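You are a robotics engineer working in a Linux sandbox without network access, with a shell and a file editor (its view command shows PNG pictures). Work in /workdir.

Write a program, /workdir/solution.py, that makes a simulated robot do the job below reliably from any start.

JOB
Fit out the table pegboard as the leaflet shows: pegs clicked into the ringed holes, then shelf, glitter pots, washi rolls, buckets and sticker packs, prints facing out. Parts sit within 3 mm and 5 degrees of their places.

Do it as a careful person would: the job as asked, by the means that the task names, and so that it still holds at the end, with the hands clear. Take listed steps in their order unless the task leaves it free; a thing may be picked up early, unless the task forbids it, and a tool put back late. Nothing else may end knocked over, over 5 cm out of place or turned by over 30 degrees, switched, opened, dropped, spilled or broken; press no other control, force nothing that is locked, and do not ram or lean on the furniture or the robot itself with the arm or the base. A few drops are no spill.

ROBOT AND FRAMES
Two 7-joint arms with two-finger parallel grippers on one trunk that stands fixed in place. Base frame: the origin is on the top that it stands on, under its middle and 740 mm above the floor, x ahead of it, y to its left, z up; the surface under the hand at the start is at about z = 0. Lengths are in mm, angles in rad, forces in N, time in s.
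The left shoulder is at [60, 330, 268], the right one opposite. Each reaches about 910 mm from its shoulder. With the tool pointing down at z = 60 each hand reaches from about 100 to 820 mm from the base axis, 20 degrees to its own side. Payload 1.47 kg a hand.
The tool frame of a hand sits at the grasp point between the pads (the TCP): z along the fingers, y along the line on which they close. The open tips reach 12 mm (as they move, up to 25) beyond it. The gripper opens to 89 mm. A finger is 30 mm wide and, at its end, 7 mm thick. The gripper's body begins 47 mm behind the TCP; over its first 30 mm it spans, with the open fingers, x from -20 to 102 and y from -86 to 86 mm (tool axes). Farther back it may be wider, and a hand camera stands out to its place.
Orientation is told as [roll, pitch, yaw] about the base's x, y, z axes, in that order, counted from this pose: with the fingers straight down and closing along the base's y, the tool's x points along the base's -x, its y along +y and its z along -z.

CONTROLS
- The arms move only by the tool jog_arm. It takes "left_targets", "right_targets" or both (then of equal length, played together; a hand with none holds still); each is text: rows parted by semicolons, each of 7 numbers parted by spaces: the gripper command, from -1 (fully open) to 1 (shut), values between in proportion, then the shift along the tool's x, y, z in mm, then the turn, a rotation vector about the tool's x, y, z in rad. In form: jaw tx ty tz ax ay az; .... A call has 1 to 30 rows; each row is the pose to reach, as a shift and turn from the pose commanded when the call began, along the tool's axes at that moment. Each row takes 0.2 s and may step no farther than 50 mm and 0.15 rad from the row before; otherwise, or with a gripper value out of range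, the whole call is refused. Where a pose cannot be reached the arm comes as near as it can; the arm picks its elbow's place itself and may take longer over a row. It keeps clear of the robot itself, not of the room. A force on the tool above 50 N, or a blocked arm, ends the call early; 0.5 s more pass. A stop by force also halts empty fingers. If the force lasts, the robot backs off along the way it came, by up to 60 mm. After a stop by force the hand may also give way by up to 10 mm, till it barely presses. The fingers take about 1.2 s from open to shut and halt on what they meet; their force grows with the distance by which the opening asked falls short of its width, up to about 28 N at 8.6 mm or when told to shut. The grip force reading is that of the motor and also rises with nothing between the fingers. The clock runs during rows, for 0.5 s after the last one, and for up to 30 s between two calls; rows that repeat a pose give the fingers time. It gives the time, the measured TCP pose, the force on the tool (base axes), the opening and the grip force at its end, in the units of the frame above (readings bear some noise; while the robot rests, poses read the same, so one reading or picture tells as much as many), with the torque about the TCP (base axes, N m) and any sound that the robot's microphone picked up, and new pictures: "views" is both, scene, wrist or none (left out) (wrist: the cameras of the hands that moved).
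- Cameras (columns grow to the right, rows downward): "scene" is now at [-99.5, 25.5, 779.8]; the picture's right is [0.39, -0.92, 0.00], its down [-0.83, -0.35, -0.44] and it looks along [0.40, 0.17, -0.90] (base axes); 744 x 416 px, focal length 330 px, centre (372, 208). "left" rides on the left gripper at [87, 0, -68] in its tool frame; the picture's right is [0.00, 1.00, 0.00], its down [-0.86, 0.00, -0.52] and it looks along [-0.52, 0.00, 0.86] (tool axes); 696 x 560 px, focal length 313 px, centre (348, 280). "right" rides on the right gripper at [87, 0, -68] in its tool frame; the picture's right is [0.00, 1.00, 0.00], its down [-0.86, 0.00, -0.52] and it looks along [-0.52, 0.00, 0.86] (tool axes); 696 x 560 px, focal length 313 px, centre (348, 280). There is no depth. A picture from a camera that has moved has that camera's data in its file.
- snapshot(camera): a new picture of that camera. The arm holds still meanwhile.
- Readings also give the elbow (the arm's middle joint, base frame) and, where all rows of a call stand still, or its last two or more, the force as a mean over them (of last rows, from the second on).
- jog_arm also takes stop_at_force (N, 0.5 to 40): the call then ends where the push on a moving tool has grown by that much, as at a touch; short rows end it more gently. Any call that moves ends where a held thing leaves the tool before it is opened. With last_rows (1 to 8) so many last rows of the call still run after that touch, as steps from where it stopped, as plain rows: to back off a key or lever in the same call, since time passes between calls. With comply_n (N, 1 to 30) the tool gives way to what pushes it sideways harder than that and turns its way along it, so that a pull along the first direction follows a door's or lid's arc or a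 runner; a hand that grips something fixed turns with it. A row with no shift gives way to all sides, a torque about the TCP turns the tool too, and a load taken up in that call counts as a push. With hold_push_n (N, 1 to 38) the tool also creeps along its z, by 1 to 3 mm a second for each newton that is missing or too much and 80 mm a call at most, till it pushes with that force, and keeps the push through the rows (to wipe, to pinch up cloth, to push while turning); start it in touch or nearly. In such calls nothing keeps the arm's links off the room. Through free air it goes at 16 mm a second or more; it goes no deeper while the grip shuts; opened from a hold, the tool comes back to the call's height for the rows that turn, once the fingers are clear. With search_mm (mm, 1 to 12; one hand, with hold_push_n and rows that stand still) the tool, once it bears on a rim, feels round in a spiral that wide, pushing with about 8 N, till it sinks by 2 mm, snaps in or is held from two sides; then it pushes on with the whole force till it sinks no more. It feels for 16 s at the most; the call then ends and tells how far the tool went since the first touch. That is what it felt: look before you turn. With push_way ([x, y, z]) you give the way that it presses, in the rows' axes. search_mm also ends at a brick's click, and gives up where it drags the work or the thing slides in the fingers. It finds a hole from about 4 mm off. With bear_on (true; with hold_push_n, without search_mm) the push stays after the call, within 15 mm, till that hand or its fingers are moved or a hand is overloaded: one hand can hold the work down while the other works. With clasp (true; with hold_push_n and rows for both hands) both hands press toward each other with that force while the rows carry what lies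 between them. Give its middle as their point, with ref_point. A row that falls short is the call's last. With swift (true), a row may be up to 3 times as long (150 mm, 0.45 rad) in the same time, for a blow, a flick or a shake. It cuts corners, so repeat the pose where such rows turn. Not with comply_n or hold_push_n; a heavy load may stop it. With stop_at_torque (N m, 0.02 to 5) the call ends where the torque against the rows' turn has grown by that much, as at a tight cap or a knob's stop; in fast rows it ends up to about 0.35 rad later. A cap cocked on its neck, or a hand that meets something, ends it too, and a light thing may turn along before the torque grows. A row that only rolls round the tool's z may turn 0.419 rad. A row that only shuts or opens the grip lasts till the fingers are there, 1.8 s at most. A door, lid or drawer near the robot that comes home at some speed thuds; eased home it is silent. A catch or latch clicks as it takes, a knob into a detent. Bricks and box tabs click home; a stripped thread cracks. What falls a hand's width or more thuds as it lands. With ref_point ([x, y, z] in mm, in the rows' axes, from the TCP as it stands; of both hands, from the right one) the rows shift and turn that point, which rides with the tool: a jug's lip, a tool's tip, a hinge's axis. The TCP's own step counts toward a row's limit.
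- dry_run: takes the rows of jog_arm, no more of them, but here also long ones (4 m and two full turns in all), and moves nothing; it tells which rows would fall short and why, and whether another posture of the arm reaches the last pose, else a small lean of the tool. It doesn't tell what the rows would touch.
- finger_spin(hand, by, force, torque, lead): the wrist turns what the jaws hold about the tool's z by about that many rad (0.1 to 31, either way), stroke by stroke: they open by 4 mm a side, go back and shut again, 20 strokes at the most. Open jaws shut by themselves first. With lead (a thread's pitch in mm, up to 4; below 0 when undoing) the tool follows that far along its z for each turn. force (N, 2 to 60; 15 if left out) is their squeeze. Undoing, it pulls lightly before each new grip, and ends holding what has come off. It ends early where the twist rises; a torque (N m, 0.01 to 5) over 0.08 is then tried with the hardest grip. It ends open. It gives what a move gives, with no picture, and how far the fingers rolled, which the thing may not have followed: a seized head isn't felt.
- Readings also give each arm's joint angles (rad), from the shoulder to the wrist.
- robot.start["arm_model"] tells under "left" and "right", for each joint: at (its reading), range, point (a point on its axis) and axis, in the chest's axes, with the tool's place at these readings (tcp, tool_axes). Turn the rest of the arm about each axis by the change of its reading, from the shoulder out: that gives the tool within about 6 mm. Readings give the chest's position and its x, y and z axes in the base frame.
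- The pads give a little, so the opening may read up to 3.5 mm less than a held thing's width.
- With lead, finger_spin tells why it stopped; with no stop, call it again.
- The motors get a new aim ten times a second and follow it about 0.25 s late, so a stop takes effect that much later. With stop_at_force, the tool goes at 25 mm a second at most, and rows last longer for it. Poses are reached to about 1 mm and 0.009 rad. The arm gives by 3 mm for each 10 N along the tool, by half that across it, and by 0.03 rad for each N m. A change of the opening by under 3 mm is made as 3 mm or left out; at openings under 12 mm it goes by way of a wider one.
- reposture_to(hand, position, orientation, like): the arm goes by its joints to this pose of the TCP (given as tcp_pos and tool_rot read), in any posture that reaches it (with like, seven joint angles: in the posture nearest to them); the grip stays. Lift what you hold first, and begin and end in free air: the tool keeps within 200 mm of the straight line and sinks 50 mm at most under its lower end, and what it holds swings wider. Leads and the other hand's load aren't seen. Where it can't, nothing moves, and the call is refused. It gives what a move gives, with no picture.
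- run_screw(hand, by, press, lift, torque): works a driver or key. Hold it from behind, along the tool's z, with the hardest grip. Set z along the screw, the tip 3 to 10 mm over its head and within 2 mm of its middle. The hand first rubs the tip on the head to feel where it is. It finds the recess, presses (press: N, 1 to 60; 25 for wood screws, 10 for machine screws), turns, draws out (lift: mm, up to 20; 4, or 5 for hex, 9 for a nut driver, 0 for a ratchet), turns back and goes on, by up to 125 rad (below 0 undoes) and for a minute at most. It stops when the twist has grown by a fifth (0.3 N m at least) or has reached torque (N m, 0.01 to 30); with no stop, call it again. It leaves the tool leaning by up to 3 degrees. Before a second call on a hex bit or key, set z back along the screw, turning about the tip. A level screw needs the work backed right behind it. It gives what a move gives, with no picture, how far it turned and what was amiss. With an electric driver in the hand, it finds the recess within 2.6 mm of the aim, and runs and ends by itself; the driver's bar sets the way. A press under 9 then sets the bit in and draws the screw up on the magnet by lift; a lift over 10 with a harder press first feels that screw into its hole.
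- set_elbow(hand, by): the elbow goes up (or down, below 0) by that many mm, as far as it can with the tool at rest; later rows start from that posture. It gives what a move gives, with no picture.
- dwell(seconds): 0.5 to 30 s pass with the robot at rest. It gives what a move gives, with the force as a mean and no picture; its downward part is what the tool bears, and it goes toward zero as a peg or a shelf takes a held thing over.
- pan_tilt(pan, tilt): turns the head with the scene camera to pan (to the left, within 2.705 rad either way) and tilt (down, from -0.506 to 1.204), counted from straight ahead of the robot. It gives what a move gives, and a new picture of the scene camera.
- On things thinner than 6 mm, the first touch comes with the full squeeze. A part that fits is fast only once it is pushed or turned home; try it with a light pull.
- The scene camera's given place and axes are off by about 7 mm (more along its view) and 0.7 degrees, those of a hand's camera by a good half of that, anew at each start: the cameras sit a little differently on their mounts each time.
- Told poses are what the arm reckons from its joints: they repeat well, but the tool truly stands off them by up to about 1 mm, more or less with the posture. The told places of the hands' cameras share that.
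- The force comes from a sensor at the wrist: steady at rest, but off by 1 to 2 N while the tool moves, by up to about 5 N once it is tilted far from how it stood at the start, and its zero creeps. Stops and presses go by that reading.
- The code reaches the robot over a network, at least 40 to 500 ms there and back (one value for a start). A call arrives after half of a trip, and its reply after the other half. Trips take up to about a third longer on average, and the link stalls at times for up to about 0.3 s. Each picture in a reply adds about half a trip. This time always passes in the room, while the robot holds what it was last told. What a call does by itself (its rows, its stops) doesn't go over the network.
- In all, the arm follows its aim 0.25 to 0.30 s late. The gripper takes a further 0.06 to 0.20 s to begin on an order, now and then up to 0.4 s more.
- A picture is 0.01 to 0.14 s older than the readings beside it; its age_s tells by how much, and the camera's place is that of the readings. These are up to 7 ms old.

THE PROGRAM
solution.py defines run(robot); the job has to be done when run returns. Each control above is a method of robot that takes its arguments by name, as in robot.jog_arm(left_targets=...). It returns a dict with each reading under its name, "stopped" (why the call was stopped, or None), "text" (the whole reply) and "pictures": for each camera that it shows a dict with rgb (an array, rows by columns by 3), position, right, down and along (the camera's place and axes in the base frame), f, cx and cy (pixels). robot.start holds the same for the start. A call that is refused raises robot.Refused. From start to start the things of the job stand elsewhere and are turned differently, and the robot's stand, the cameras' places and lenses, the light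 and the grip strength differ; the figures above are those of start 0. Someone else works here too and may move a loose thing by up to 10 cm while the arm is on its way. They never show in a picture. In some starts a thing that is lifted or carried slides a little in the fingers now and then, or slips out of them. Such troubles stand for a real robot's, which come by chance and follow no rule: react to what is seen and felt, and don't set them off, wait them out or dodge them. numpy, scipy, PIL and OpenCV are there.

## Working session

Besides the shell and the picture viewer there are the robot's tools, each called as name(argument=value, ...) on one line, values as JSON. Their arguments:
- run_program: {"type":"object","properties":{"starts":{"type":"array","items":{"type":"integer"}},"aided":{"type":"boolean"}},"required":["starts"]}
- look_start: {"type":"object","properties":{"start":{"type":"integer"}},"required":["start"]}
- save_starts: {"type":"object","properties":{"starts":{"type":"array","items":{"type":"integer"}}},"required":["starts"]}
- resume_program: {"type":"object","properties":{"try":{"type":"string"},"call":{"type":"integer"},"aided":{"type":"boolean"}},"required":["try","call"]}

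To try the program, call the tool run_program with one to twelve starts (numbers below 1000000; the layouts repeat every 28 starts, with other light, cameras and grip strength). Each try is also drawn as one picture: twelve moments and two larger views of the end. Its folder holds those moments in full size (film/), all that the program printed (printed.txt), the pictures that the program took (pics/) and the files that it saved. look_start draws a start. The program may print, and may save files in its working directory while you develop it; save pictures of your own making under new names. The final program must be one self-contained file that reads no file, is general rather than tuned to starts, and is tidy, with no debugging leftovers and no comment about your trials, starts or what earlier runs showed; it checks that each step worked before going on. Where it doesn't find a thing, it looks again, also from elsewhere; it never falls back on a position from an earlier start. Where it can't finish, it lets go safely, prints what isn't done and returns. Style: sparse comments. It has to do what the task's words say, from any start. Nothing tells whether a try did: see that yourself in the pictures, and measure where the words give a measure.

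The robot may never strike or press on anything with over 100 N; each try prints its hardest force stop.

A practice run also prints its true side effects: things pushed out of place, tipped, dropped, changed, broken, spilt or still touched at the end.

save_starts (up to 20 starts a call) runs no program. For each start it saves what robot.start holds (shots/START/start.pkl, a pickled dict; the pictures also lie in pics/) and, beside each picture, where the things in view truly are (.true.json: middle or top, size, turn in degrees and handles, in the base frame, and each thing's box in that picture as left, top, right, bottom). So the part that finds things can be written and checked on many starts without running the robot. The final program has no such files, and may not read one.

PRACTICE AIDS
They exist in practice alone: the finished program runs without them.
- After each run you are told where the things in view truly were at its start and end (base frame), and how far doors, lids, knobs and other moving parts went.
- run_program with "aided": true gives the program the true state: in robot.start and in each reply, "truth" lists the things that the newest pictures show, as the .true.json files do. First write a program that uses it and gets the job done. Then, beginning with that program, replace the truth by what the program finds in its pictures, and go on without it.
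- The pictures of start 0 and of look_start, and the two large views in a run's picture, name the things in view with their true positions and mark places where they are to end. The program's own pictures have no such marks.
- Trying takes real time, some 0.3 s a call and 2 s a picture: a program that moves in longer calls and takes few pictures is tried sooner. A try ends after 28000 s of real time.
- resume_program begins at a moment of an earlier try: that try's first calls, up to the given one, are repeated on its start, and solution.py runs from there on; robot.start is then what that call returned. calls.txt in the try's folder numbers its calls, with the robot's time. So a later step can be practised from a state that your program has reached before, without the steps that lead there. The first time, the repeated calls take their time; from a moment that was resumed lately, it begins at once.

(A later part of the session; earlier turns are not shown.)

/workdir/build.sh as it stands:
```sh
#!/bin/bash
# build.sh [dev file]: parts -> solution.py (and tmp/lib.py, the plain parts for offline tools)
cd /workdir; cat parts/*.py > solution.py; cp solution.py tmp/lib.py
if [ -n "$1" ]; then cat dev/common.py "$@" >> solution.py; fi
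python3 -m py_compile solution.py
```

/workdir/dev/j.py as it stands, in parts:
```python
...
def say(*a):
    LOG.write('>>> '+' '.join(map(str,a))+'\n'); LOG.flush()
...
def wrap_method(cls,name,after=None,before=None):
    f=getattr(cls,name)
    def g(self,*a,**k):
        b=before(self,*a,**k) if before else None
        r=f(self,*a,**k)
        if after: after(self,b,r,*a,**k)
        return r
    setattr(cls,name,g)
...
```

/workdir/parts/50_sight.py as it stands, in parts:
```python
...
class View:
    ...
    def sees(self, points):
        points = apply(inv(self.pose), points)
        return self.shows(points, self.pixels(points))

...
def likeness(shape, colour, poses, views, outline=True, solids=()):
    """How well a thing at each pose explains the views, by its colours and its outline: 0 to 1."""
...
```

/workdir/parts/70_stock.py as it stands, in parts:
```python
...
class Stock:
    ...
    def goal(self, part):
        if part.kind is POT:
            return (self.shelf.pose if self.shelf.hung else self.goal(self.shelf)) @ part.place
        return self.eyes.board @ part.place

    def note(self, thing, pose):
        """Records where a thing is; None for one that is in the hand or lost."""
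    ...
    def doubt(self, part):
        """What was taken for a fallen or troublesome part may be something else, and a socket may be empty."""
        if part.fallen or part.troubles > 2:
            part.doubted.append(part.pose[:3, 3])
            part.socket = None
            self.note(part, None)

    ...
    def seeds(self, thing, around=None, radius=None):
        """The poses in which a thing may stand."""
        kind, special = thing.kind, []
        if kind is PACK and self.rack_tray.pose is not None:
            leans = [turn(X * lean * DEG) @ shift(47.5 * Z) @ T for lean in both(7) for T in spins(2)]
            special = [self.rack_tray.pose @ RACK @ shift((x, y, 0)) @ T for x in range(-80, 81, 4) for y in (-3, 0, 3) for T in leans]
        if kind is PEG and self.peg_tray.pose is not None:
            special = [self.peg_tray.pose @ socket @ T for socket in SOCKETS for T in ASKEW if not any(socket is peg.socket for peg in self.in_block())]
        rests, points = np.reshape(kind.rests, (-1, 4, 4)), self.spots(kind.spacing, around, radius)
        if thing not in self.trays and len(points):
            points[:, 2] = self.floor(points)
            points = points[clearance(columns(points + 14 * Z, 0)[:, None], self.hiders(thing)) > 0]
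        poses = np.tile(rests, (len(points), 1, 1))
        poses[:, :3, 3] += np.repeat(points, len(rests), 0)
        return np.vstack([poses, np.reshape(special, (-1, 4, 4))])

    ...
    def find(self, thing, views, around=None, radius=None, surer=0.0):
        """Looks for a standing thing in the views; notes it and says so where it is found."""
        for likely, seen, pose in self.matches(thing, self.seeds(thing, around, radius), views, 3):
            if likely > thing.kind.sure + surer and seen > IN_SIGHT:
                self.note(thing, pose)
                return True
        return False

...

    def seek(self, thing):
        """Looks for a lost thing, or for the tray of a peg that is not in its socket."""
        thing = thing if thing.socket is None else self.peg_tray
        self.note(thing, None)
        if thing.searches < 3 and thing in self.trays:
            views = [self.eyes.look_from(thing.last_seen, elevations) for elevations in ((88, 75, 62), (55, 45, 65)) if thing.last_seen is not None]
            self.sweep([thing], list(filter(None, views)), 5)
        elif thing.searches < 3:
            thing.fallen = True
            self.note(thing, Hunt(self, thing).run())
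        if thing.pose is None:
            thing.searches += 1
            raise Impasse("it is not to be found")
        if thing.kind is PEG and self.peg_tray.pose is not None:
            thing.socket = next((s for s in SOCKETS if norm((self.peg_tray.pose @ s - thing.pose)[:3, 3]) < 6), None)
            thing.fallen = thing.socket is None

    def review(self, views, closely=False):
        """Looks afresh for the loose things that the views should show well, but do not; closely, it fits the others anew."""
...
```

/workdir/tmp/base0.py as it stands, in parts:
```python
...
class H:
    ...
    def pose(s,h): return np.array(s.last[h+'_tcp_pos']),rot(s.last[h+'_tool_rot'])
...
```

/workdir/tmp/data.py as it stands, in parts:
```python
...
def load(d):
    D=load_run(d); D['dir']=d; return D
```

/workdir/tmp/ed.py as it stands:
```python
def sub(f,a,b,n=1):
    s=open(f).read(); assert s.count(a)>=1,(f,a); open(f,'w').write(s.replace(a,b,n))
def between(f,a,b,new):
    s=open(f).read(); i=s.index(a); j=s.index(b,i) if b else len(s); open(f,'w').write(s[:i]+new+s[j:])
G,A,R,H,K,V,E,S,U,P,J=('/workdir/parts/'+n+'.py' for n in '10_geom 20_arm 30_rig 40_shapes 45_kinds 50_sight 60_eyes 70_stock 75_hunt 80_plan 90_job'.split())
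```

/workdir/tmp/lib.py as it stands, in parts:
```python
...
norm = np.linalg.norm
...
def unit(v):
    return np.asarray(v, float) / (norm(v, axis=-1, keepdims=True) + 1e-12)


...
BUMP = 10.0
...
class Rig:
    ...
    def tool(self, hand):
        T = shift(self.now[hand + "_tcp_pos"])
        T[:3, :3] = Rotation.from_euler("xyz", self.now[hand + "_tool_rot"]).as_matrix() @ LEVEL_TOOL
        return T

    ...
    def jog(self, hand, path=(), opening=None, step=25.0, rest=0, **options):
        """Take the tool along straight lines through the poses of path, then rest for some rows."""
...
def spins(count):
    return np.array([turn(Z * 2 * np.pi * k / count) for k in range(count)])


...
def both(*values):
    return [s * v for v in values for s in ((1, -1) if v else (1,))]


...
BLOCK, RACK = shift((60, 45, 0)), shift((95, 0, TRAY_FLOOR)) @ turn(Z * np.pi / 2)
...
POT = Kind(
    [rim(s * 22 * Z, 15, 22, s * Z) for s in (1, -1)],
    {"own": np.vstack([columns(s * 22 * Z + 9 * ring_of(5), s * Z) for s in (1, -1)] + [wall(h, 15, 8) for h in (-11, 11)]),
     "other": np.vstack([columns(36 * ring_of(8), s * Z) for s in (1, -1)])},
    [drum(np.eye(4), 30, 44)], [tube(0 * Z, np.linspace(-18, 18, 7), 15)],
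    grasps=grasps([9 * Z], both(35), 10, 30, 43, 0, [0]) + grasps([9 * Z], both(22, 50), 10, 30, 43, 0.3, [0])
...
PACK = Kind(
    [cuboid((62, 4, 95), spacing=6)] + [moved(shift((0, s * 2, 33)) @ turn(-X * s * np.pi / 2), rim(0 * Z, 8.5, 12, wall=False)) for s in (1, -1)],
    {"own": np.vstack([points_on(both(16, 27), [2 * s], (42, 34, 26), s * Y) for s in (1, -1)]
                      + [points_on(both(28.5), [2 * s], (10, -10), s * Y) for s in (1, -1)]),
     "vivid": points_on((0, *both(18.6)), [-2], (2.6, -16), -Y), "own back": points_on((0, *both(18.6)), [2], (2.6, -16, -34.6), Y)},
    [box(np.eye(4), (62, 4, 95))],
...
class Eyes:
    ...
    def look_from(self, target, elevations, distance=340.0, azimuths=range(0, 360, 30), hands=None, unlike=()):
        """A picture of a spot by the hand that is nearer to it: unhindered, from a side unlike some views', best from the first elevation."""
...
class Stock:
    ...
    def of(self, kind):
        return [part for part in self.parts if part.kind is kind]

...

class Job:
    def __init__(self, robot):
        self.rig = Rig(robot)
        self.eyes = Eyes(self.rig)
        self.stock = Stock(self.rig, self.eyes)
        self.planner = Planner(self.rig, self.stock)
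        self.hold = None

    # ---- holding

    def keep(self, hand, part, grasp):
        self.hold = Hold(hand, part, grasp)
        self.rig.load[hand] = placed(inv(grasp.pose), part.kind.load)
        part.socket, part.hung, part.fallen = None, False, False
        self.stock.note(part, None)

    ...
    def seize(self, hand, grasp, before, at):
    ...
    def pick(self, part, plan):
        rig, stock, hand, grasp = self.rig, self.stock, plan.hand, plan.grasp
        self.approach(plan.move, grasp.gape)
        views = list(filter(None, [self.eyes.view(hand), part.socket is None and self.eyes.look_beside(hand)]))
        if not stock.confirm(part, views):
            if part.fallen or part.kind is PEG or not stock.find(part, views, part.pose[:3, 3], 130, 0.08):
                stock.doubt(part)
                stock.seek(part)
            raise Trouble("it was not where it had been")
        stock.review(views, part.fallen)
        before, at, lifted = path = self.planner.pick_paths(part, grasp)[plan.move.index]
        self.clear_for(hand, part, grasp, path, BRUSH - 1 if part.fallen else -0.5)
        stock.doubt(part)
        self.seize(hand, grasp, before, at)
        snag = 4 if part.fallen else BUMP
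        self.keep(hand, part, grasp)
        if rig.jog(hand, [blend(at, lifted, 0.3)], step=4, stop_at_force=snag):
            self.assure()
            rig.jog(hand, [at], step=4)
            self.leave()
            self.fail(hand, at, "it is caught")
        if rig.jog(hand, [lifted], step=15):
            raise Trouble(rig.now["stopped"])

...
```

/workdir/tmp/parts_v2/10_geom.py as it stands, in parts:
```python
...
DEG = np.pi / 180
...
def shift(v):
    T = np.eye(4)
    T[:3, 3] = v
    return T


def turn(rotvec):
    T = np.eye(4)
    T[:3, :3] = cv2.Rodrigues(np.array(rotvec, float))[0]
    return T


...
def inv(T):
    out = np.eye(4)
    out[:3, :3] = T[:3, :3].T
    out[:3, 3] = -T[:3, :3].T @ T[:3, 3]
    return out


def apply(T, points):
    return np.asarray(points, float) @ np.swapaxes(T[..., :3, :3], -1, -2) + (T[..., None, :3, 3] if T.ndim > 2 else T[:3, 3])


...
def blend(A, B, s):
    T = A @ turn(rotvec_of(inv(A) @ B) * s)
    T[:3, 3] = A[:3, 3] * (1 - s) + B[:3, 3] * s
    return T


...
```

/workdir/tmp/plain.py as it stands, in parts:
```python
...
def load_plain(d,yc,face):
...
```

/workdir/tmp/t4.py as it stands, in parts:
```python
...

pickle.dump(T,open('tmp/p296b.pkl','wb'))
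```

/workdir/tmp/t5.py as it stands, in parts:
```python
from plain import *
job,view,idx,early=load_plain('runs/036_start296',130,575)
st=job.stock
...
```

View /workdir/tmp/m0.png

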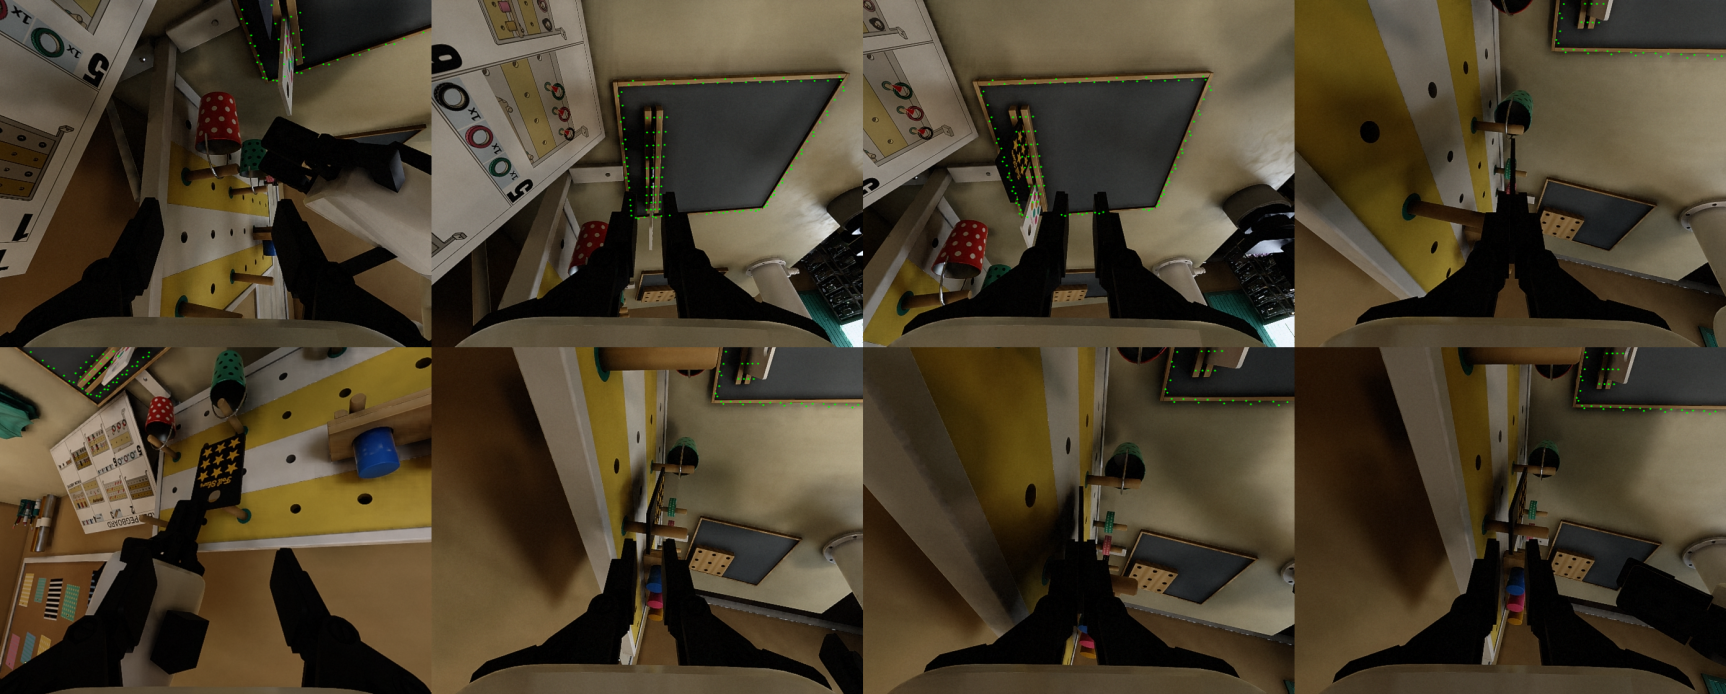

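```bash
cd /workdir; cat parts/80_plan.py; sed -n 1,58p parts/45_kinds.py
```

```text
# ---------------------------------------------------------------- choosing hands and grasps

Plan = namedtuple("Plan", "cost hand grasp move")
Meeting = namedtuple("Meeting", "cost give take grasp")
APPROACH, WITHDRAW, MARGIN, BRUSH, LEEWAY = 75.0, 70.0, 0.8, -2.0, 3.0
PASSED_ON = (PEG, SHELF, PACK)
MEETING_POSES = np.array([shift((x, y, 240)) @ spin @ T for x in (300, 370) for y in both(0, 90) for spin in spins(12)
                          for T in (np.eye(4), OVER, ON_SIDE, inv(ON_SIDE), turn(X * np.pi / 2), turn(-X * np.pi / 2))])
TIPTOES = np.array([tiptoe(spin @ turn(Y * tilt * DEG) @ DOWN @ roll) for spin in spins(16) for tilt in (15, 32, 46, 58) for roll in spins(4)])


def back(T, distance):
    return T @ shift(-distance * Z)


class Planner:
    """Finds how a part gets from where it is to its place: in one hand, by passing it on, or by setting it down."""

    def __init__(self, rig, stock):
        self.rig, self.stock = rig, stock
        self.failed = []

    def parked(self, hand):
        return self.rig.barred(hand, self.rig.joints(hand) if self.rig.parked(hand) else PARK[hand], hand_balls(FULL_OPEN))

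    def costs(self, hand, paths):
        """Paths like those that failed come last, and are given up in the end."""
        failures = np.zeros(len(paths))
        for failed_hand, T in self.failed:
            alike = (norm(paths[:, :, :3, 3] - T[:3, 3], axis=2) < 15) & ((paths[:, :, :3, :3] * T[:3, :3]).sum((2, 3)) > 2.85)
            failures += alike.any(1) * (1 if failed_hand == hand else 0.5)
        return np.where(failures < 4, 2.0 * failures, np.inf)

    def pick_paths(self, part, grasp, pose=None):
        """Paths that go to a part and lift it, or draw it out from under the board and what hangs on it."""
        kind, pose = part.kind, part.kind.squared(part.pose if pose is None else pose)
        away = kind.lift * (pose[:3, 2] * np.sign(pose[2, 2]) if abs(pose[2, 2]) > (0.85 if kind is PEG else 0.95) else Z)
        overhead = self.rig.solids["board"] + [solid for other in self.stock.parts if other.hung for solid in self.rig.solids[other.name]]
        roofed = cast(apply(pose, kind.edges[:, :3]), Z, overhead, 4).min() < kind.lift
        return np.array([[back(T, APPROACH), T, back(T, APPROACH) if roofed else shift(away) @ T] for T in pose @ kind.twins @ grasp.pose])

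    def place_paths(self, part, grasp):
        board = self.stock.eyes.board[:3, :3]
        tools = self.stock.goal(part) @ part.kind.lean @ part.kind.twins @ grasp.pose
        return np.array([[shift(board @ offset) @ T for offset in part.kind.entry] + [T, back(T, WITHDRAW)] for T in tools])

    def mend_paths(self, part, grasp):
        """Paths that take hold of a part on the board and free it, or that press on a peg's end."""
        places = self.place_paths(part, grasp)
        if not grasp.width:
            return places[:, :2]
        tools = part.pose @ part.kind.lean @ part.kind.twins @ grasp.pose
        raised = shift(self.stock.eyes.board[:3, :3] @ part.kind.entry[-1])
        return np.array([[back(T, APPROACH), T, raised @ T, *place[-3:]] for T, place in zip(tools, places)])

    def move(self, hand, part, grasp, paths, near=None, margin=MARGIN):
        return self.rig.choose(hand, paths, hand_balls(grasp.gape), margin, [part.name], near, self.costs(hand, paths), self.parked(OTHER[hand]))

    def ranked(self, part, paths_of, ways, margin=MARGIN):
        """Of some (cost, hand, grasp), those whose paths may do, the likeliest first."""
        rated = []
        for cost, hand, grasp in ways:
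            paths = paths_of(part, grasp)
            guess = self.rig.rate(hand, paths, hand_balls(grasp.gape), margin, [part.name], costs=self.costs(hand, paths))[1].min()
            rated.append((cost + guess, hand, grasp))
        return sorted((way for way in rated if np.isfinite(way[0])), key=lambda way: way[0])

    def plans(self, part, paths_of, ways, count, margin=MARGIN):
        """So many of them that do, each with its move."""
        plans = (Plan(cost, hand, grasp, self.move(hand, part, grasp, paths_of(part, grasp), None, margin))
                 for cost, hand, grasp in self.ranked(part, paths_of, ways, margin))
        return itertools.islice((plan for plan in plans if plan.move), count)

    @staticmethod
    def ways(grasps):
        return [(grasp.cost, hand, grasp) for hand in HANDS for grasp in grasps]

    def placers(self, part):
        return self.ranked(part, self.place_paths, self.ways(part.kind.grasps))

    def placing(self, hand, part, grasp, near=None):
        return self.move(hand, part, grasp, self.place_paths(part, grasp), near) if grasp.cost < MAKESHIFT else None

    def mending(self, part):
        for grasps in (PRESSES * int(self.stock.pressable(part)), part.kind.grasps):
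            plans = list(self.plans(part, self.mend_paths, self.ways(grasps), 4))
            if plans:
                return min(plans, key=lambda plan: plan.move.cost + plan.grasp.cost)
        return None

    def direct(self, part, pose, placers):
        best = None
        for guess, hand, grasp, pick in self.plans(part, partial(self.pick_paths, pose=pose), placers, 12):
            if best and guess > best.cost - 0.3:
                break
            place = self.placing(hand, part, grasp, pick.last)
            if place and (best is None or pick.cost + place.cost + grasp.cost < best.cost):
                best = Plan(pick.cost + place.cost + grasp.cost, hand, grasp, pick)
        return best

    def meeting(self, hand, part, grasp, placers):
        """Where and how the other hand can take the part over."""
        rig, taker, pairs = self.rig, OTHER[hand], []

        def swept(T, grasp):
            return [placed(back(T, d), hand_balls(grasp.gape if d else grasp.width)) for d in (0, 0.1, 28, 60)]

        held = swept(grasp.pose, grasp)
        for cost, _, wanted in (way for way in placers if way[1] == taker):
            for T in part.kind.twins @ wanted.pose:
                taking = swept(T, wanted)
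                room = min(ball_gap(np.vstack(held), taking[0]), ball_gap(held[0], np.vstack(taking)))
                if room > 4:
                    pairs.append((cost + max(14 - room, 0) / 5, wanted._replace(pose=T)))
        holding = np.vstack([hand_balls(grasp.gape), placed(inv(grasp.pose), part.kind.load)])
        for cost, wanted in sorted(pairs, key=lambda pair: pair[0])[:6]:
            tools = {hand: MEETING_POSES @ grasp.pose, taker: MEETING_POSES @ wanted.pose}
            awkward = sum(norm(T[:, :3, 3] - 247 * T[:, :3, 2] - SHOULDER[h], axis=1) / 200 + 2 * np.maximum(T[:, 2, 2] + 0.2, 0) for h, T in tools.items())
            easy = np.argsort(awkward + 0.8 * (MEETING_POSES[:, 2, 2] < 0.9))[:60]
            gives = np.array([[T, back(T, WITHDRAW)] for T in tools[hand][easy]])
            takes = np.array([[back(T, APPROACH), T] for T in tools[taker][easy]])
            guess = (rig.rate(hand, gives, holding, 25, [part.name], costs=self.costs(hand, gives))[1]
                     + rig.rate(taker, takes, hand_balls(wanted.gape), 25, [part.name], costs=self.costs(taker, takes))[1])
            for n in np.argsort(guess)[:min(4, np.isfinite(guess).sum())]:
                give = rig.choose(hand, gives[n:n + 1], holding, 25, [part.name], other=self.parked(taker))
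                take = give and rig.choose(taker, takes[n:n + 1], hand_balls(wanted.gape), 25, [part.name],
                                           other=rig.barred(hand, give.first, NO_LOAD))
                if take and self.placing(taker, part, wanted, take.last):
                    return Meeting(cost + give.cost + take.cost, give, take, wanted)
        return None

    def onward(self, part, pose, placers):
        """A pick from which the part goes to its place without being set down."""
        plan = self.direct(part, pose, placers)
        if plan or part.kind not in PASSED_ON:
            return plan
        takers = {hand for _, hand, _ in placers}
        givers = [way for way in self.ways(part.kind.grasps + part.kind.pinches * (part.kind is PACK)) if OTHER[way[1]] in takers]
        plans = self.plans(part, partial(self.pick_paths, pose=pose), givers, 8)
        return next((plan for plan in plans if self.meeting(plan.hand, part, plan.grasp, placers)), None)

    @staticmethod
    def rests(kind, grasp):
        """The poses, just over the table, in which a thing so held can be let go."""
        poses = shift(LEEWAY * Z) @ kind.stands
        return [pose for pose in poses if clearance(placed(pose @ kind.twins @ grasp.pose, hand_balls(grasp.gape)), [TABLE]).max() > 0.4]

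    def staging(self, hand, part, grasp, placers=None):
        """A move that sets the part down on a free spot; with placers, on one from which it can go on."""
        stock, kind, rests = self.stock, part.kind, self.rests(part.kind, grasp)
        if not rests:
            return None
        spots = stock.spots(30)
        spots = spots[(spots[:, 0] > 150) & (spots[:, 0] < stock.eyes.board[0, 3] - 130)]
        spots[:, 2] = stock.floor(spots)
        poses = np.array([shift(spot) @ rest for spot in spots for rest in rests])
        room = clearance(placed(poses, kind.load), self.rig.room(("floors", part.name)))
        far = np.max([norm(poses[:, :2, 3] - SHOULDER[h][:2], axis=1) for h in HANDS], 0)
        far += 2 * np.maximum(260 - np.min([norm(poses[:, :2, 3] - SHOULDER[h][:2], axis=1) for h in HANDS], 0), 0)
        far += 2 * np.maximum(240 - poses[:, 0, 3], 0)
        order = np.argsort(far / 100 + np.maximum(55 - room, 0) / 12 + 1.5 * (poses[:, 2, 2] < 0.9) + 1e3 * (room < 14))[:(room >= 14).sum()]
        dead_ends = 0
        for _ in range(40):
            if not len(order) or dead_ends > 6:
                break
            pose = poses[order[0]]
            put = self.move(hand, part, grasp, self.pick_paths(part, grasp, pose)[:, ::-1])
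            if put and (placers is None or self.onward(part, shift(-LEEWAY * Z) @ pose, placers)):
                return put
            alike = (norm(poses[order, :3, 3] - pose[:3, 3], axis=1) < 70) & ((poses[order, :3, :3] * pose[:3, :3]).sum((1, 2)) > 2.6)
            order, dead_ends = order[~alike], dead_ends + bool(put)
        return None

    def relay(self, hand, part, grasp, placers):
        """A meeting or a move to a free spot, for a part that this hand can't place."""
        ways = [partial(self.staging, hand, part, grasp, placers), partial(self.meeting, hand, part, grasp, placers)]
        return next(filter(None, (way() for way in (ways[::-1] if part.kind in PASSED_ON else ways))), None)

    def picks(self, part, count, margin=MARGIN):
        return self.plans(part, self.pick_paths, self.ways(part.kind.grasps + part.kind.pinches), count, margin)

    def fetching(self, part):
        """How to pick the part up; at a pinch the fingers may brush its neighbours."""
        placers = self.placers(part)
        plan = self.onward(part, part.pose, placers)
        if plan or not placers:
            return plan
        makeshifts = []
        for margin in (MARGIN, BRUSH):
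            for plan in self.picks(part, 4, margin):
                if self.relay(plan.hand, part, plan.grasp, placers):
                    return plan
                makeshifts.append(plan)
        return next((plan for plan in makeshifts if self.staging(plan.hand, part, plan.grasp)), None)

    def sliding(self, part):
        """For a part that no pinch gets at: a move that lays the shut fingers on its top, a little behind, and draws it into the open."""
        balls, solids = placed(part.pose, part.kind.load * (1, 1, 1, 1 / 1.2)), self.rig.room(("floors", part.name))
        slides = np.array([0 * Z, *(way * distance for way in ring_of(16) for distance in (25, 50, 85))])
        swept = np.array([[placed(shift(slide * s + 2 * Z), balls) for s in np.linspace(0, 1, 7)] for slide in slides])
        room = clearance(swept, solids)
        above = clearance(columns(part.pose[:3, 3] + slides + 75 * Z, 0)[:, None], solids + list(COLUMN.values()))
        gain = np.where(room.min(1) > min(room[0, 0], 0) - 1, np.minimum(above, 70) + np.minimum(room[:, -1], 15) - norm(slides, axis=1) / 10, -np.inf)
        tops = balls[balls[:, 2] + balls[:, 3] > (balls[:, 2] + balls[:, 3]).max() - 4]
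        tops = tops[[(tops[:, :3] @ way).argmax() for way in ring_of(6)]]
        for slide in slides[np.argsort(-gain)[:min((gain > gain[0] + 5).sum(), 8)]]:
            spots = np.unique(tops[:, :3] + tops[:, 3:] * (0.8 * Z - 0.6 * unit(slide)), axis=0)
            paths = np.array([[back(T, APPROACH), T, shift(slide) @ T, back(shift(slide) @ T, 40)] for spot in spots for T in shift(spot) @ TIPTOES])
            moves = [self.rig.choose(hand, paths, hand_balls(0), MARGIN, [part.name], None, self.costs(hand, paths), self.parked(OTHER[hand])) for hand in HANDS]
            if any(moves):
                return min(filter(None, moves), key=lambda move: move.cost)
        return None

    def hindrance(self, part):
        """A loose neighbour without which the hands would get at the part."""
        solids, loose = self.rig.solids, [other for other in self.stock.parts if other.pose is not None and not other.hung and other.socket is None]
        near = sorted((other for other in loose if 0 < gap(other.pose, part.pose)[0] < 170), key=lambda other: gap(other.pose, part.pose)[0])
        for count, other in enumerate(near, 1):
            self.rig.solids = {**solids, **{gone.name: [] for gone in near[:count]}}
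            free = any(self.picks(part, 1)) or self.sliding(part)
            self.rig.solids = solids
            if free:
                return other
        return None

    def setting_aside(self, part):
        """A pick from which the part can be put on a free spot."""
        ways = [way for way in self.ways(part.kind.grasps + part.kind.pinches) if self.rests(part.kind, way[2])]
        return next((plan for plan in self.plans(part, self.pick_paths, ways, 4) if self.staging(plan.hand, part, plan.grasp)), None)
Grasp = namedtuple("Grasp", "pose width gape cost")
MAKESHIFT = 5.0
DOWN = frame((0, 0, 0), -Z, X)
UPRIGHT, ON_SIDE, OVER = np.eye(4), turn(Y * np.pi / 2), turn(X * np.pi)


def spins(count):
    return np.array([turn(Z * 2 * np.pi * k / count) for k in range(count)])


ROUND = np.vstack([spins(24), OVER @ spins(24)])


def grasps(points, tilts, bite, width, gape, cost=0.0, turns=(0, 180), axes=np.eye(4)):
    """The tool comes down the z of axes, tilted about the line on which it closes; its tips pass each point by bite."""
    return [Grasp(shift(p) @ axes @ turn(Z * a * DEG) @ turn(Y * t * DEG) @ DOWN @ shift((bite - fingertip(width)) * Z), width, gape, cost)
            for p, t, a in itertools.product(points, tilts, turns)]


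def pinches(points, depths, width, gape, cost=0.0, turns=(0, 180), axes=np.eye(4), tilts=(0, 22, 42, 60)):
    """Makeshift grasps, tilted with the camera up: the lowest corners of the fingers pass each point by a depth, the greater the better."""
    return [Grasp(shift(p) @ axes @ turn(Z * a * DEG) @ shift(-depth * Z) @ turn(-Y * t * DEG) @ DOWN @ shift((15 * np.sign(t), 0, -fingertip(width))),
                  width, gape, MAKESHIFT + cost + abs(t) / 40 + norm(p) / 50 + 1.5 * n)
            for p, t, a, (n, depth) in itertools.product(points, tilts, turns, enumerate(depths))]


def tiptoe(T):
    """The pose, turned like T, that has the lowest edge of the shut fingers at the origin."""
    corners = apply(T, [(x, y, fingertip(0)) for x in (15, -15) for y in (7, -7)])
    return shift(-corners[corners[:, 2] < corners[:, 2].min() + 0.5].mean(0)) @ T


def both(*values):
    return [s * v for v in values for s in ((1, -1) if v else (1,))]


def resting(height, pose=np.eye(4), yaws=1, period=360):
    return [turn(Z * k * period / yaws * DEG) @ shift(height * Z) @ pose for k in range(yaws)]


class Kind(Shape):
    """A shape that can be handled: its grasps, its like poses, the ways it can rest and its way onto the board."""

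    def __init__(self, edges, patches, solids, tubes=(), rests=(), spacing=6.0, sure=0.6, stands=None, lean=np.eye(4), **handling):
        super().__init__(edges, patches, solids, tubes, rests, spacing, sure)
        self.stands, self.lean = stands or rests, lean
        self.load = self.balls()
        self.grasps, self.pinches, self.twins = handling["grasps"], handling["pinches"], handling["twins"]
        self.falls, self.entry, self.lift = handling["falls"], handling["entry"], handling["lift"]
        self.is_round = len(self.twins) > 2

    def squared(self, pose):
        """A round thing that lies is given the spin at which its grasps come straight down."""
        return frame(pose[:3, 3], pose[:3, 2], -Z) if self.is_round and abs(pose[2, 2]) < 0.8 else pose

    def aligned(self, pose, to):
        """Of the poses in which the thing looks the same, the one that is turned least from to."""
        pose = max(pose @ self.twins, key=lambda T: np.trace(T[:3, :3].T @ to[:3, :3]))
```

```bash
cd /workdir && grep -n -A10 "^def line" parts/10_geom.py; cat > tmp/e.py <<'EOF'
from ed import *
sub(S,"""            leans = [turn(X * lean * DEG) @ shift(47.5 * Z) @ T for lean in both(7) for T in spins(2)]""",
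"""            leans = [turn(X * lean * DEG) @ shift(height * Z) @ T for lean in both(7) for height in (47.5, 55) for T in spins(2)]""")
sub(J,"""        stock.doubt(part)
        self.seize(hand, grasp, before, at)
        snag = 4 if part.fallen else BUMP
        self.keep(hand, part, grasp)
        if rig.jog(hand, [blend(at, lifted, 0.3)], step=4, stop_at_force=snag):
""","""        righting, snag = unwedging(part), 4 if part.fallen else BUMP
        stock.doubt(part)
        self.seize(hand, grasp, before, at)
        self.keep(hand, part, grasp)
        if rig.jog(hand, righting @ [rig.tool(hand), blend(at, lifted, 0.3)], step=4, stop_at_force=snag):
""")
sub(J,"""        if rig.jog(hand, [lifted], step=15):""","""        if rig.jog(hand, [righting @ lifted], step=15):""")
sub(J,"""

class Job:""",'''

def unwedging(part):
    """The turn that sets upright a pack that leans back in its slot; else it may jam there and take the tray along."""
    up, foot = part.pose[:3, 2], shift(apply(part.pose, -40 * Z))
    leans = part.kind is PACK and up[2] > 0.95 and up[0] > 0
    return foot @ turn(np.cross(up, Z) * leans) @ inv(foot)


class Job:''')
EOF
cd tmp && python e.py && cd .. && ./build.sh && export OMP_NUM_THREADS=1; time timeout 300 python tmp/t3.py
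```

```text
92:def line(poses, step=12.0, twist=0.08):
93-    out = [poses[0]]
94-    for A, B in zip(poses, poses[1:]):
95-        d, a = gap(A, B)
96-        n = max(1, int(np.ceil(max(d / step, a / twist))))
97-        out += [blend(A, B, (i + 1) / n) for i in range(n)]
98-    return np.array(out)
99-
100-
101-def wrap(angle, period=2 * np.pi):
102-    return (angle + period / 2) % period - period / 2
confirm False
pack (array([452.29, -73.92,  54.23]), 'yaw', np.float64(-88.0), 'up', array([ 0.1 , -0.  ,  0.99]))
find [(np.float64(0.58), np.float64(1.15), array([441.81, -80.59,  63.13]), array([-0.09,  0.02,  1.  ])), (np.float64(0.55), np.float64(0.74), array([438.19, -82.3 ,  50.84]), array([-0.12,  0.01,  0.99])), (np.float64(0.48), np.float64(0.96), array([440.86, -74.81,  56.38]), array([-0.1 ,  0.05,  0.99]))]
tray after review (array([ 358.34, -128.68,    0.44]), 'yaw', np.float64(1.2), 'up', array([0.01, 0.  , 1.  ]))
pack (array([452.29, -73.92,  54.23]), 'yaw', np.float64(-88.0), 'up', array([ 0.1 , -0.  ,  0.99]))
find [(np.float64(0.63), np.float64(0.74), array([444.91, -79.75,  63.64]), array([-0.15, -0.  ,  0.99])), (np.float64(0.55), np.float64(0.97), array([445.56, -78.35,  54.55]), array([-0.12, -0.04,  0.99])), (np.float64(0.46), np.float64(0.42), array([ 448.33, -205.96,   59.49]), array([-0.11, -0.04,  0.99]))]
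tray (array([ 348.23, -128.52,    0.43]), 'yaw', np.float64(-0.5), 'up', array([0., 0., 1.]))
0.5546035257868139
hunt (array([ 441.55, -104.13,   34.4 ]), 'yaw', np.float64(165.1), 'up', array([-0.13,  0.99, -0.07]))
0.5919924226245339
lead (array([ 540.17, -251.72,   34.12]), 'yaw', np.float64(-4.6), 'up', array([-0.11, -0.64,  0.76]))
0.5880231385334922
lead (array([195.79, -69.39,  12.99]), 'yaw', np.float64(-19.0), 'up', array([-0.29, -0.87, -0.4 ]))
0.49787085935677144
lead (array([ 555.53, -232.59,   43.45]), 'yaw', np.float64(85.7), 'up', array([0.08, 0.32, 0.95]))
(904, 907) 0.6246702633070593
verify (array([ 480.91, -151.12,  106.11]), 'yaw', np.float64(85.9), 'up', array([0.18, 0.28, 0.94]))
(941, 944) 0.6201771388122059
verify (array([ 476.27, -140.43,  122.  ]), 'yaw', np.float64(-97.2), 'up', array([ 0.18, -0.52, -0.84]))
(907, 918) 0.6726124826299353
verify (array([440.83, -84.87,  65.89]), 'yaw', np.float64(-81.9), 'up', array([-0.34, -0.14,  0.93]))
real	0m53.919s
user	0m53.928s
sys	0m0.385s
```

```bash
cd /workdir && cat > tmp/e.py <<'EOF'
from ed import *
sub(S,'''    def seek(self, thing):''','''    def in_rack(self, part):
        """Whether a pack that was last seen by the rack stands in it; it is told best from the front."""
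        if part.kind is not PACK or part.last_seen is None or self.rack_tray.pose is None:
            return False
        middle = apply(self.rack_tray.pose @ RACK, 45 * Z)
        if norm((part.last_seen - middle)[:2]) > 150:
            return False
        views = list(filter(None, (self.eyes.look_from(middle, (38, 52), 280, (a, a - 15, a + 15)) for a in (155, 205))))
        self.review(views, True)
        part.fallen = False
        return self.find(part, views, surer=0.1)

    def seek(self, thing):''')
sub(S,"""        elif thing.searches < 3:
""","""        elif thing.searches < 3 and not self.in_rack(thing):
""")
EOF
cd tmp && python e.py && cd .. && ./build.sh && cat > tmp/t6.py <<'EOF'
from plain import *
job,view,idx,early=load_plain('runs/036_start296',130,575)
st=job.stock
vs=[view(i) for i in early]
for t in st.trays: st.find(t,vs)
pack=st.parts[-1]; st.find(pack,vs); was=pack.pose; tray0=st.rack_tray.pose
for p in st.parts[:-1]:
    p.socket=None; p.hung=p.done=True; st.note(p,st.eyes.board@p.place if p.kind is not POT else st.goal(p))
T=pickle.load(open('tmp/p296b.pkl','rb'))
front=[]
for i in idx:
    if 888<i<1300:
        v=view(i); d=v.pose[:3,3]-T[:3,3]
        if v.sees(apply(T,PACK.edges[:,:3])).mean()>.8 and unit(d)@T[:3,1]<-0.3:
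            print(i,d,likeness(PACK,'white',T[None],[v])); front.append(i)
for pair in list(itertools.combinations(front,2))[:8]:
    vs=[view(i) for i in pair]; st.note(st.rack_tray,tray0); st.note(pack,None); pack.fallen=False
    it=iter(vs); st.eyes.look_from=lambda *a,**k: next(it)
    ok=st.in_rack(pack); print(pair,ok,None if pack.pose is None else (pack.pose[:3,3],pack.pose[:3,2],likeness(PACK,'white',pack.pose[None],vs)))
EOF
export OMP_NUM_THREADS=1; time timeout 300 python tmp/t6.py
```

```text
1233 [-76.55 -56.16 137.53] [0.35]
real	0m24.945s
user	0m24.689s
sys	0m0.304s
```

```bash
cd /workdir; cat dev/pots.py; cat dev/j.py; cat dev/common.py
```

```text
CHOSEN=[]
def _plan(j,b,r,robot):
    st=j.stock; CHOSEN.extend([*st.shelf.needs,st.shelf,*st.of(POT)])
wrap_method(Job,'__init__',after=_plan)
_work=Job.work_on
Job.work_on=lambda j,p,a:_work(j,p,a) if p in CHOSEN else None
_fo=Job.fit_out
def _fit(j):
    _fo(j)
    if getattr(j,'second',0):
        for p in j.stock.parts: p.done=p.done or p not in CHOSEN
    j.second=1
Job.fit_out=_fit
CAP=1800
VERBOSE=False
import traceback as _tb, os as _os
def true_of(rig,part,near):
    key={PEG:'peg',POT:str(part.colour)+' glitter',ROLL:str(part.colour)+' dotted',BUCKET:str(part.colour)+' mini',PACK:part.name.split()[0]+' sticker',SHELF:'shelf'}.get(part.kind,'zzz')
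    ts=[t for t in getattr(rig,'truths',[]) if key in t['name']]
    return min(ts,key=lambda t:norm(np.array(t['centre'])-near[:3,3])) if ts else None
def vs(rig,part,pose):
    if pose is None: return 'nopose'
    t=true_of(rig,part,pose)
    return 'no truth' if not t else '-' if part.kind is PEG and norm(pose[:3,3]-t['centre'])>25 else f"est-true {(pose[:3,3]-t['centre']).round(1)} yaw {t['yaw']:.0f} tilt {t['tilt']}"
def say(*a):
    LOG.write('>>> '+' '.join(map(str,a))+'\n'); LOG.flush()
ATTRS=('pose','last_seen','socket','fallen','hung','done','misses','mends','searches','shifts','troubles','doubted')
def state(job):
    s=job.stock
    return dict(calls=job.rig.calls,mount=dict(job.eyes.mount),white=dict(job.eyes.white),sightings=list(job.eyes.sightings),board=job.eyes.board,told=job.eyes.told,asked=dict(job.rig.asked),
        failed=list(job.planner.failed),things=[{a:getattr(t,a) for a in ATTRS} for t in [*s.trays,*s.parts]],
        hold=job.hold and (job.hold.hand,job.hold.part.name,tuple(job.hold.grasp)))
STATES={}
def restore(job,st):
    s=job.stock; e=job.eyes; e.mount=st['mount']; e.white=st['white']; e.told=st['told']; e.sightings=st['sightings']; e.put_board(st['board']); job.rig.asked=st['asked']; job.planner.failed=st['failed']
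    for t,d in zip([*s.trays,*s.parts],st['things']): t.__dict__.update(d)
    for t,d in zip([*s.trays,*s.parts],st['things']): s.note(t,d['pose'])
    if st['hold']: job.keep(st['hold'][0],[p for p in s.parts if p.name==st['hold'][1]][0],Grasp(*st['hold'][2]))
def wrap_method(cls,name,after=None,before=None):
    f=getattr(cls,name)
    def g(self,*a,**k):
        b=before(self,*a,**k) if before else None
        r=f(self,*a,**k)
        if after: after(self,b,r,*a,**k)
        return r
    setattr(cls,name,g)
def six(T): return np.r_[T[:3,3],rotvec_of(T)/DEG].round(1)
def mark(views,**k):
    for v in views: SHOTS[v.n].setdefault('marks',[]).append({**k,'views':[u.n for u in views],'poses':[u.pose for u in views]})
def vn(views): return 'v'+','.join(f'{v.n}{v.camera[0]}' for v in views)
LAST=[0]
_relocate=relocate
def relocate(*a,**k):
    r=_relocate(*a,**k); LAST[0]=r[0]; return r
_locate=locate
def locate(*a,**k):
    r=_locate(*a,**k); LAST[0]=r[0][0] if r else 0; return r
def lk(j,p,pose,v): return likeness(p.kind,p.colour,pose[None],v,True,j.stock.hiders(p))[0]
wrap_method(Stock,'confirm',before=lambda s,p,v:p.pose,after=lambda s,b,r,p,v:(say(f'  confirm {vn(v)} {r} L{LAST[0]:.2f} moved',(p.pose[:3,3]-b[:3,3]).round(1),vs(s.rig,p,p.pose)),mark(v,what='confirm',name=p.name,pose=p.pose,prior=b)))
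wrap_method(Stock,'find',before=lambda s,t,*a:t.pose,after=lambda s,b,r,t,v,*a:(say(f'  find {t.name} {vn(v)} {r} L{LAST[0]:.2f}',None if t.pose is None else six(t.pose),'was',None if b is None else b[:3,3].round(),vs(s.rig,t,t.pose)),r and mark(v,what='find',name=t.name,pose=t.pose)))
wrap_method(Stock,'seek',before=lambda s,t:say(f'  SEEK {t.name} #{s.rig.calls} fallen {t.fallen} near',t.last_seen))
wrap_method(Job,'measure',before=lambda j,v,e:(j.hold.grasp.pose,inv(e)@j.held_pose()),after=lambda j,b,r,v,e:(say(f'  measure {vn(v)} L{lk(j,j.hold.part,inv(e)@j.held_pose(),v):.2f} slide',six(inv(j.hold.grasp.pose)@b[0])[[0,2,4]] if 0 else np.r_[(inv(j.hold.grasp.pose)-inv(b[0]))[:3,3],rotvec_of(inv(j.hold.grasp.pose)@b[0])/DEG].round(1),'arm',(apply(e,b[1][:3,3])-b[1][:3,3]).round(1),'w',j.rig.opening(j.hold.hand),vs(j.rig,j.hold.part,inv(e)@j.held_pose())),mark(v,what='measure',name=j.hold.part.name,pose=inv(e)@j.held_pose(),prior=b[1],tool=inv(e)@j.rig.tool(j.hold.hand))))
wrap_method(Job,'slid',after=lambda j,b,r,v,e:(say(f'  slid {vn([v])} {r} L{LAST[0]:.2f} arm',(apply(e,j.held_pose()[:3,3])-j.held_pose()[:3,3]).round(1),vs(j.rig,j.hold.part,inv(e)@j.held_pose())),mark([v],what='slid',name=j.hold.part.name,pose=inv(e)@j.held_pose())))
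wrap_method(Job,'peck',before=lambda j,h,*g:j.rig.calls,after=lambda j,b,r,h,*g:say('  peck',(j.rig.calls-b-2)//2,(j.rig.tool(h)[:3,3]-g[-1][:3,3]).round(1),j.rig.force(h)))
wrap_method(Job,'check',before=lambda j,p,v:p.pose,after=lambda j,b,r,p,v:(say(f'  check {p.name} {vn(v)} {r} L{LAST[0]:.2f} done {p.done} off',np.r_[(p.pose-j.stock.goal(p))[:3,3],rotvec_of(p.pose@inv(j.stock.goal(p)))/DEG].round(1),vs(j.rig,p,p.pose)),mark(v,what='check',name=p.name,pose=p.pose,prior=b)))
wrap_method(Job,'feel',after=lambda j,b,r,h,path,*a:r and say(f'  feel stopped #{j.rig.calls}',str(j.rig.now['stopped'])[:70],(j.rig.tool(h)[:3,3]-path[-1][:3,3]).round(1),j.rig.force(h)))
wrap_method(Job,'seat',before=lambda j,*a:j.rig.clicks,after=lambda j,b,r,h,_,g:say('  seat',j.rig.clicks-b,(j.rig.tool(h)[:3,3]-g[:3,3]).round(1),j.rig.force(h)))
wrap_method(Job,'press',after=lambda j,b,r,p,pl:say('  press',p.done,p.hung))
def _adv(j,p):
    STATES[j.rig.calls]=state(j); return _time.process_time()
wrap_method(Job,'advance',before=_adv)
gi=lambda p,g:next((f'{n}{i}' for n,l in (('g',p.kind.grasps),('p',p.kind.pinches)) for i,x in enumerate(l) if x is g),'?')
def hs(H,l): return f"{l.merit:.2f}"+(f" {l.pose[:3,3].round()} {vs(H.stock.rig,H.part,l.pose)}" if l.merit else '')
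wrap_method(Hunt,'search',after=lambda H,b,l,spot,v:say(f'   search {spot[:2].round()} {vn(v)}',hs(H,l)))
wrap_method(Hunt,'verify',after=lambda H,b,r,spot:say(f'   verify {r.merit:.2f}',None if r.pose is None else six(r.pose)))
wrap_method(Hunt,'run',before=lambda H:(_time.process_time(),H.stock.rig.now['time']),after=lambda H,b,r:say(f"   hunt cpu {_time.process_time()-b[0]:.0f} t {H.stock.rig.now['time']-b[1]:.0f} found {r is not None}"))
def _poses(s,*a): return {t.name:t.pose for t in (*s.trays,*s.parts) if t.socket is None}
def _rev(s,b,r,v,*a):
    for t in (*s.trays,*s.parts):
        p=b.get(t.name)
        if p is not None and t.pose is not None and gap(p,t.kind.aligned(t.pose,p) if t in s.parts else t.pose)[0]>3: say(f'  review {t.name} {vn(v)} moved',(t.pose-p)[:3,3].round(),vs(s.rig,t,t.pose))
wrap_method(Stock,'review',before=_poses,after=_rev)
for _n in ('pick','mend','press'): wrap_method(Job,_n,before=lambda j,p,pl,_n=_n:say(f"{_n} {p.name} t{j.rig.now['time']:.0f} #{j.rig.calls} {pl.hand} cost {pl.cost:.1f} {gi(p,pl.grasp)}"))
for _n in ('place','hand_over','set_down'): wrap_method(Job,_n,before=lambda j,m,_n=_n:say(f" {_n} t{j.rig.now['time']:.0f} #{j.rig.calls} cost {m.cost:.1f}"))
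_init=Trouble.__init__
def _tr(self,*a):
    _init(self,*a); say('  !trouble',str(a[0])[:150],_tb.extract_stack()[-2].name)
Trouble.__init__=_tr
wrap_method(Job,'recover',before=lambda j:j.hold,after=lambda j,b,r:b and not j.hold and say(f'  DROP {b.part.name} #{j.rig.calls} at',b.part.last_seen.round(),'hung',b.part.hung))
wrap_method(Stock,'survey',after=lambda s,b,r:say('survey',s.rig.now['time'],s.eyes.board[:3,3],[t.name for t in s.missing()]))
wrap_method(Job,'inspect',before=lambda j:say(f"inspect t{j.rig.now['time']:.0f} #{j.rig.calls}"))
JOBS=[]
wrap_method(Job,'__init__',after=lambda j,b,r,robot:JOBS.append(j))
if 'RESUME' in globals():
    def _i(self,rig): self.rig=rig
    Eyes.__init__=_i
    def _s(self):
        job=JOBS[0]; job.rig.calls=RESUME['calls']; job.rig.call('dwell',seconds=0.5); restore(job,RESUME)
        if job.hold: job.work_on(job.hold.part,False)
    Stock.survey=_s
_run=run
def run(robot):
    try: _run(robot)
    except Exception: print(_tb.format_exc()[-1200:]); say(_tb.format_exc())
    finally:
        j=JOBS[0]; say('END',j.rig.now['time'],'cpu',round(_time.process_time()),'rss',__import__('resource').getrusage(0).ru_maxrss//1024,'board',j.eyes.board[:3,3].round(1),[p.name for p in j.stock.parts if not p.done]); dump(j.eyes,states=STATES)
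wrap_method(Rig,'connect',before=lambda r,*a:_time.process_time(),after=lambda r,b,w,h,g,l,t:(w is None or _time.process_time()-b>6) and say(f'  connect {h} leeway {l} ok {w is not None} cpu {_time.process_time()-b:.0f}'))
CAP=3600
def _cap(j,p):
    if j.rig.now['time']>CAP: raise RuntimeError('time cap')
wrap_method(Job,'advance',before=_cap)

wrap_method(Job,'slide',before=lambda j,p,m:(say(f"slide {p.name} t{j.rig.now['time']:.0f} #{j.rig.calls} {m.hand} cost {m.cost:.1f} from",p.pose[:3,3].round(),'by',(m.path[2]-m.path[1])[:3,3].round(),'tool z',m.path[1][:3,2].round(2),vs(j.rig,p,p.pose))))

_le=lid_evidence; LE={}
def lid_evidence(v,*a):
    LE[v.n]=r=_le(v,*a); return r
wrap_method(Stock,'orient',before=lambda s,p:LE.clear() or p.pose,after=lambda s,b,r,p:say(f'  orient {p.name}',{k:round(float(v),1) for k,v in LE.items()},'axis',p.pose[:3,2].round(2),'flipped',b[:3,2]@p.pose[:3,2]<0,vs(s.rig,p,p.pose)))
wrap_method(Job,'peck',before=lambda j,*a:say('  stray',(j.stock.goal(j.stock.shelf)@j.hold.part.place-j.stock.goal(j.hold.part))[:3,3].round(1)))

# ================= dev helpers
import time as _time, pickle as _pickle
np.set_printoptions(suppress=True, precision=2, linewidth=170)
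def truth(rig, name, near=None):
    ts = [t for t in rig.truths if name in t['name']]
    return ts if near is None else min(ts, key=lambda t: norm(np.array(t['centre']) - near))
LOG=open('log.txt','w')
_call = Rig.call
def _logged(self, control, **a):
    try:
        r = _call(self, control, **a)
    except Trouble as e:
        LOG.write(f'!! {e} {a}\n'); raise
    if 'truth' in r and r['truth']:
        self.truths = r['truth']['things'] if isinstance(r['truth'], dict) else r['truth']
    self.calls = getattr(self, 'calls', 0) + 1
    notes=[l for l in r.get('text','').split('\n') if not l.startswith(('time','left_','right_','chest','head pan','truth','left joints','right joints')) and l.strip()]
    LOG.write(f"#{self.calls} {control} { {k:(v if 'targets' not in k else v.count(';')+1) for k,v in a.items()} } t={r.get('time')} {notes} "+' '.join(f"{h[0]}:{r[h+'_tcp_pos']} F{r[h+'_contact_force']} w{r[h+'_opening']} q{r[h+'_joint angles']}" for h in HANDS if 'time' in r and (h==a.get('hand') or h+'_targets' in a))+'\n'); LOG.flush()
    h = a.get('hand') or ('left' if 'left_targets' in a else 'right' if 'right_targets' in a else None)
    if h and VERBOSE and 'time' in r:
        extra = {k: v for k, v in r.items() if k not in self.robot.start and k not in ('truth', 'pictures') and 'allow a turn' not in k}
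        dq = np.round(abs(self.joints(h) - a['like']).max(), 2) if 'like' in a else ''
        print(f"   #{self.calls} {r['time']:.0f}s {control[:4]} {h[0]} {r[h+'_tcp_pos']} F{r[h+'_contact_force']} w{r[h+'_opening']} g{r[h+'_grasp_force']} {dq} {r['stopped'] or ''} {extra or ''}")
    return r
Rig.call = _logged
VERBOSE = True
SHOTS=[]
_view=Eyes.view
def _kept(self,camera,picture=None):
    v=_view(self,camera,picture); r=self.rig
    v.n=len(SHOTS)
    SHOTS.append(dict(camera=camera,told=v.told,f=v.f,centre=v.centre,now={k:x for k,x in r.now.items() if k not in('pictures','truth','text')},truth=getattr(r,'truths',None),call=getattr(r,'calls',0),tag=TAG[0]))
    return v
TAG=['']
Eyes.view=_kept
def dump(eyes,**more): _pickle.dump(dict(shots=SHOTS,mount=eyes.mount,white=eyes.white,board=eyes.board,told=eyes.told,**more),open('shots.pkl','wb'))


_expect=Rig.expect
def _exp(self,hand,T):
    try: _expect(self,hand,T)
    except Trouble as e:
        print('   !!',e,np.round(gap(self.tool(hand),T),3),'call',self.calls)
        raise
Rig.expect=_exp
Rig.calls=0
```

```bash
cd /workdir && cat > dev/packs.py <<'EOF'

def _full(j): return abs(j.eyes.board[1,3]-380)<15 and j.eyes.board[0,3]<550
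_work=Job.work_on
def _w(j,p,a):
    packs=j.stock.of(PACK)
    if _full(j): return _work(j,p,a)
    if p in packs and not getattr(p,'asked',0) and (p is packs[1] or int(j.eyes.board[1,3]+500)//100%2):
        p.asked=1
        try: j.stock.seek(p)
        except Trouble: pass
    if p in packs or p in [k.needs[0] for k in packs]: _work(j,p,a)
Job.work_on=_w
_insp=Job.inspect
Job.inspect=lambda j:_insp(j) if _full(j) else [setattr(p,'done',True) for p in j.stock.parts if p.kind is not PACK]
wrap_method(Stock,'in_rack',after=lambda s,b,r,p:say('  in_rack',p.name,r))
EOF
./build.sh dev/j.py dev/packs.py; export OMP_NUM_THREADS=1; python - <<'EOF'
import sys; sys.path.insert(0,'tmp')
from lib import *
class P: kind=PACK; pose=shift((445,0,53))@turn(-Z*np.pi/2)@turn(-X*7*DEG)
r=unwedging(P); print(P.pose[:3,2],(r@P.pose)[:3,2],(r@P.pose)[:3,3], (r@[P.pose,P.pose]).shape)
P.kind=POT; print(unwedging(P).round(6))
EOF
```

```text
[1.21869343e-01 7.46234507e-18 9.92546152e-01] [3.03704230e-04 1.85965206e-20 9.99999954e-01] [ 4.40137374e+02 -2.97749942e-16  5.32981521e+01] (2, 4, 4)
[[1. 0. 0. 0.]
 [0. 1. 0. 0.]
 [0. 0. 1. 0.]
 [0. 0. 0. 1.]]
```

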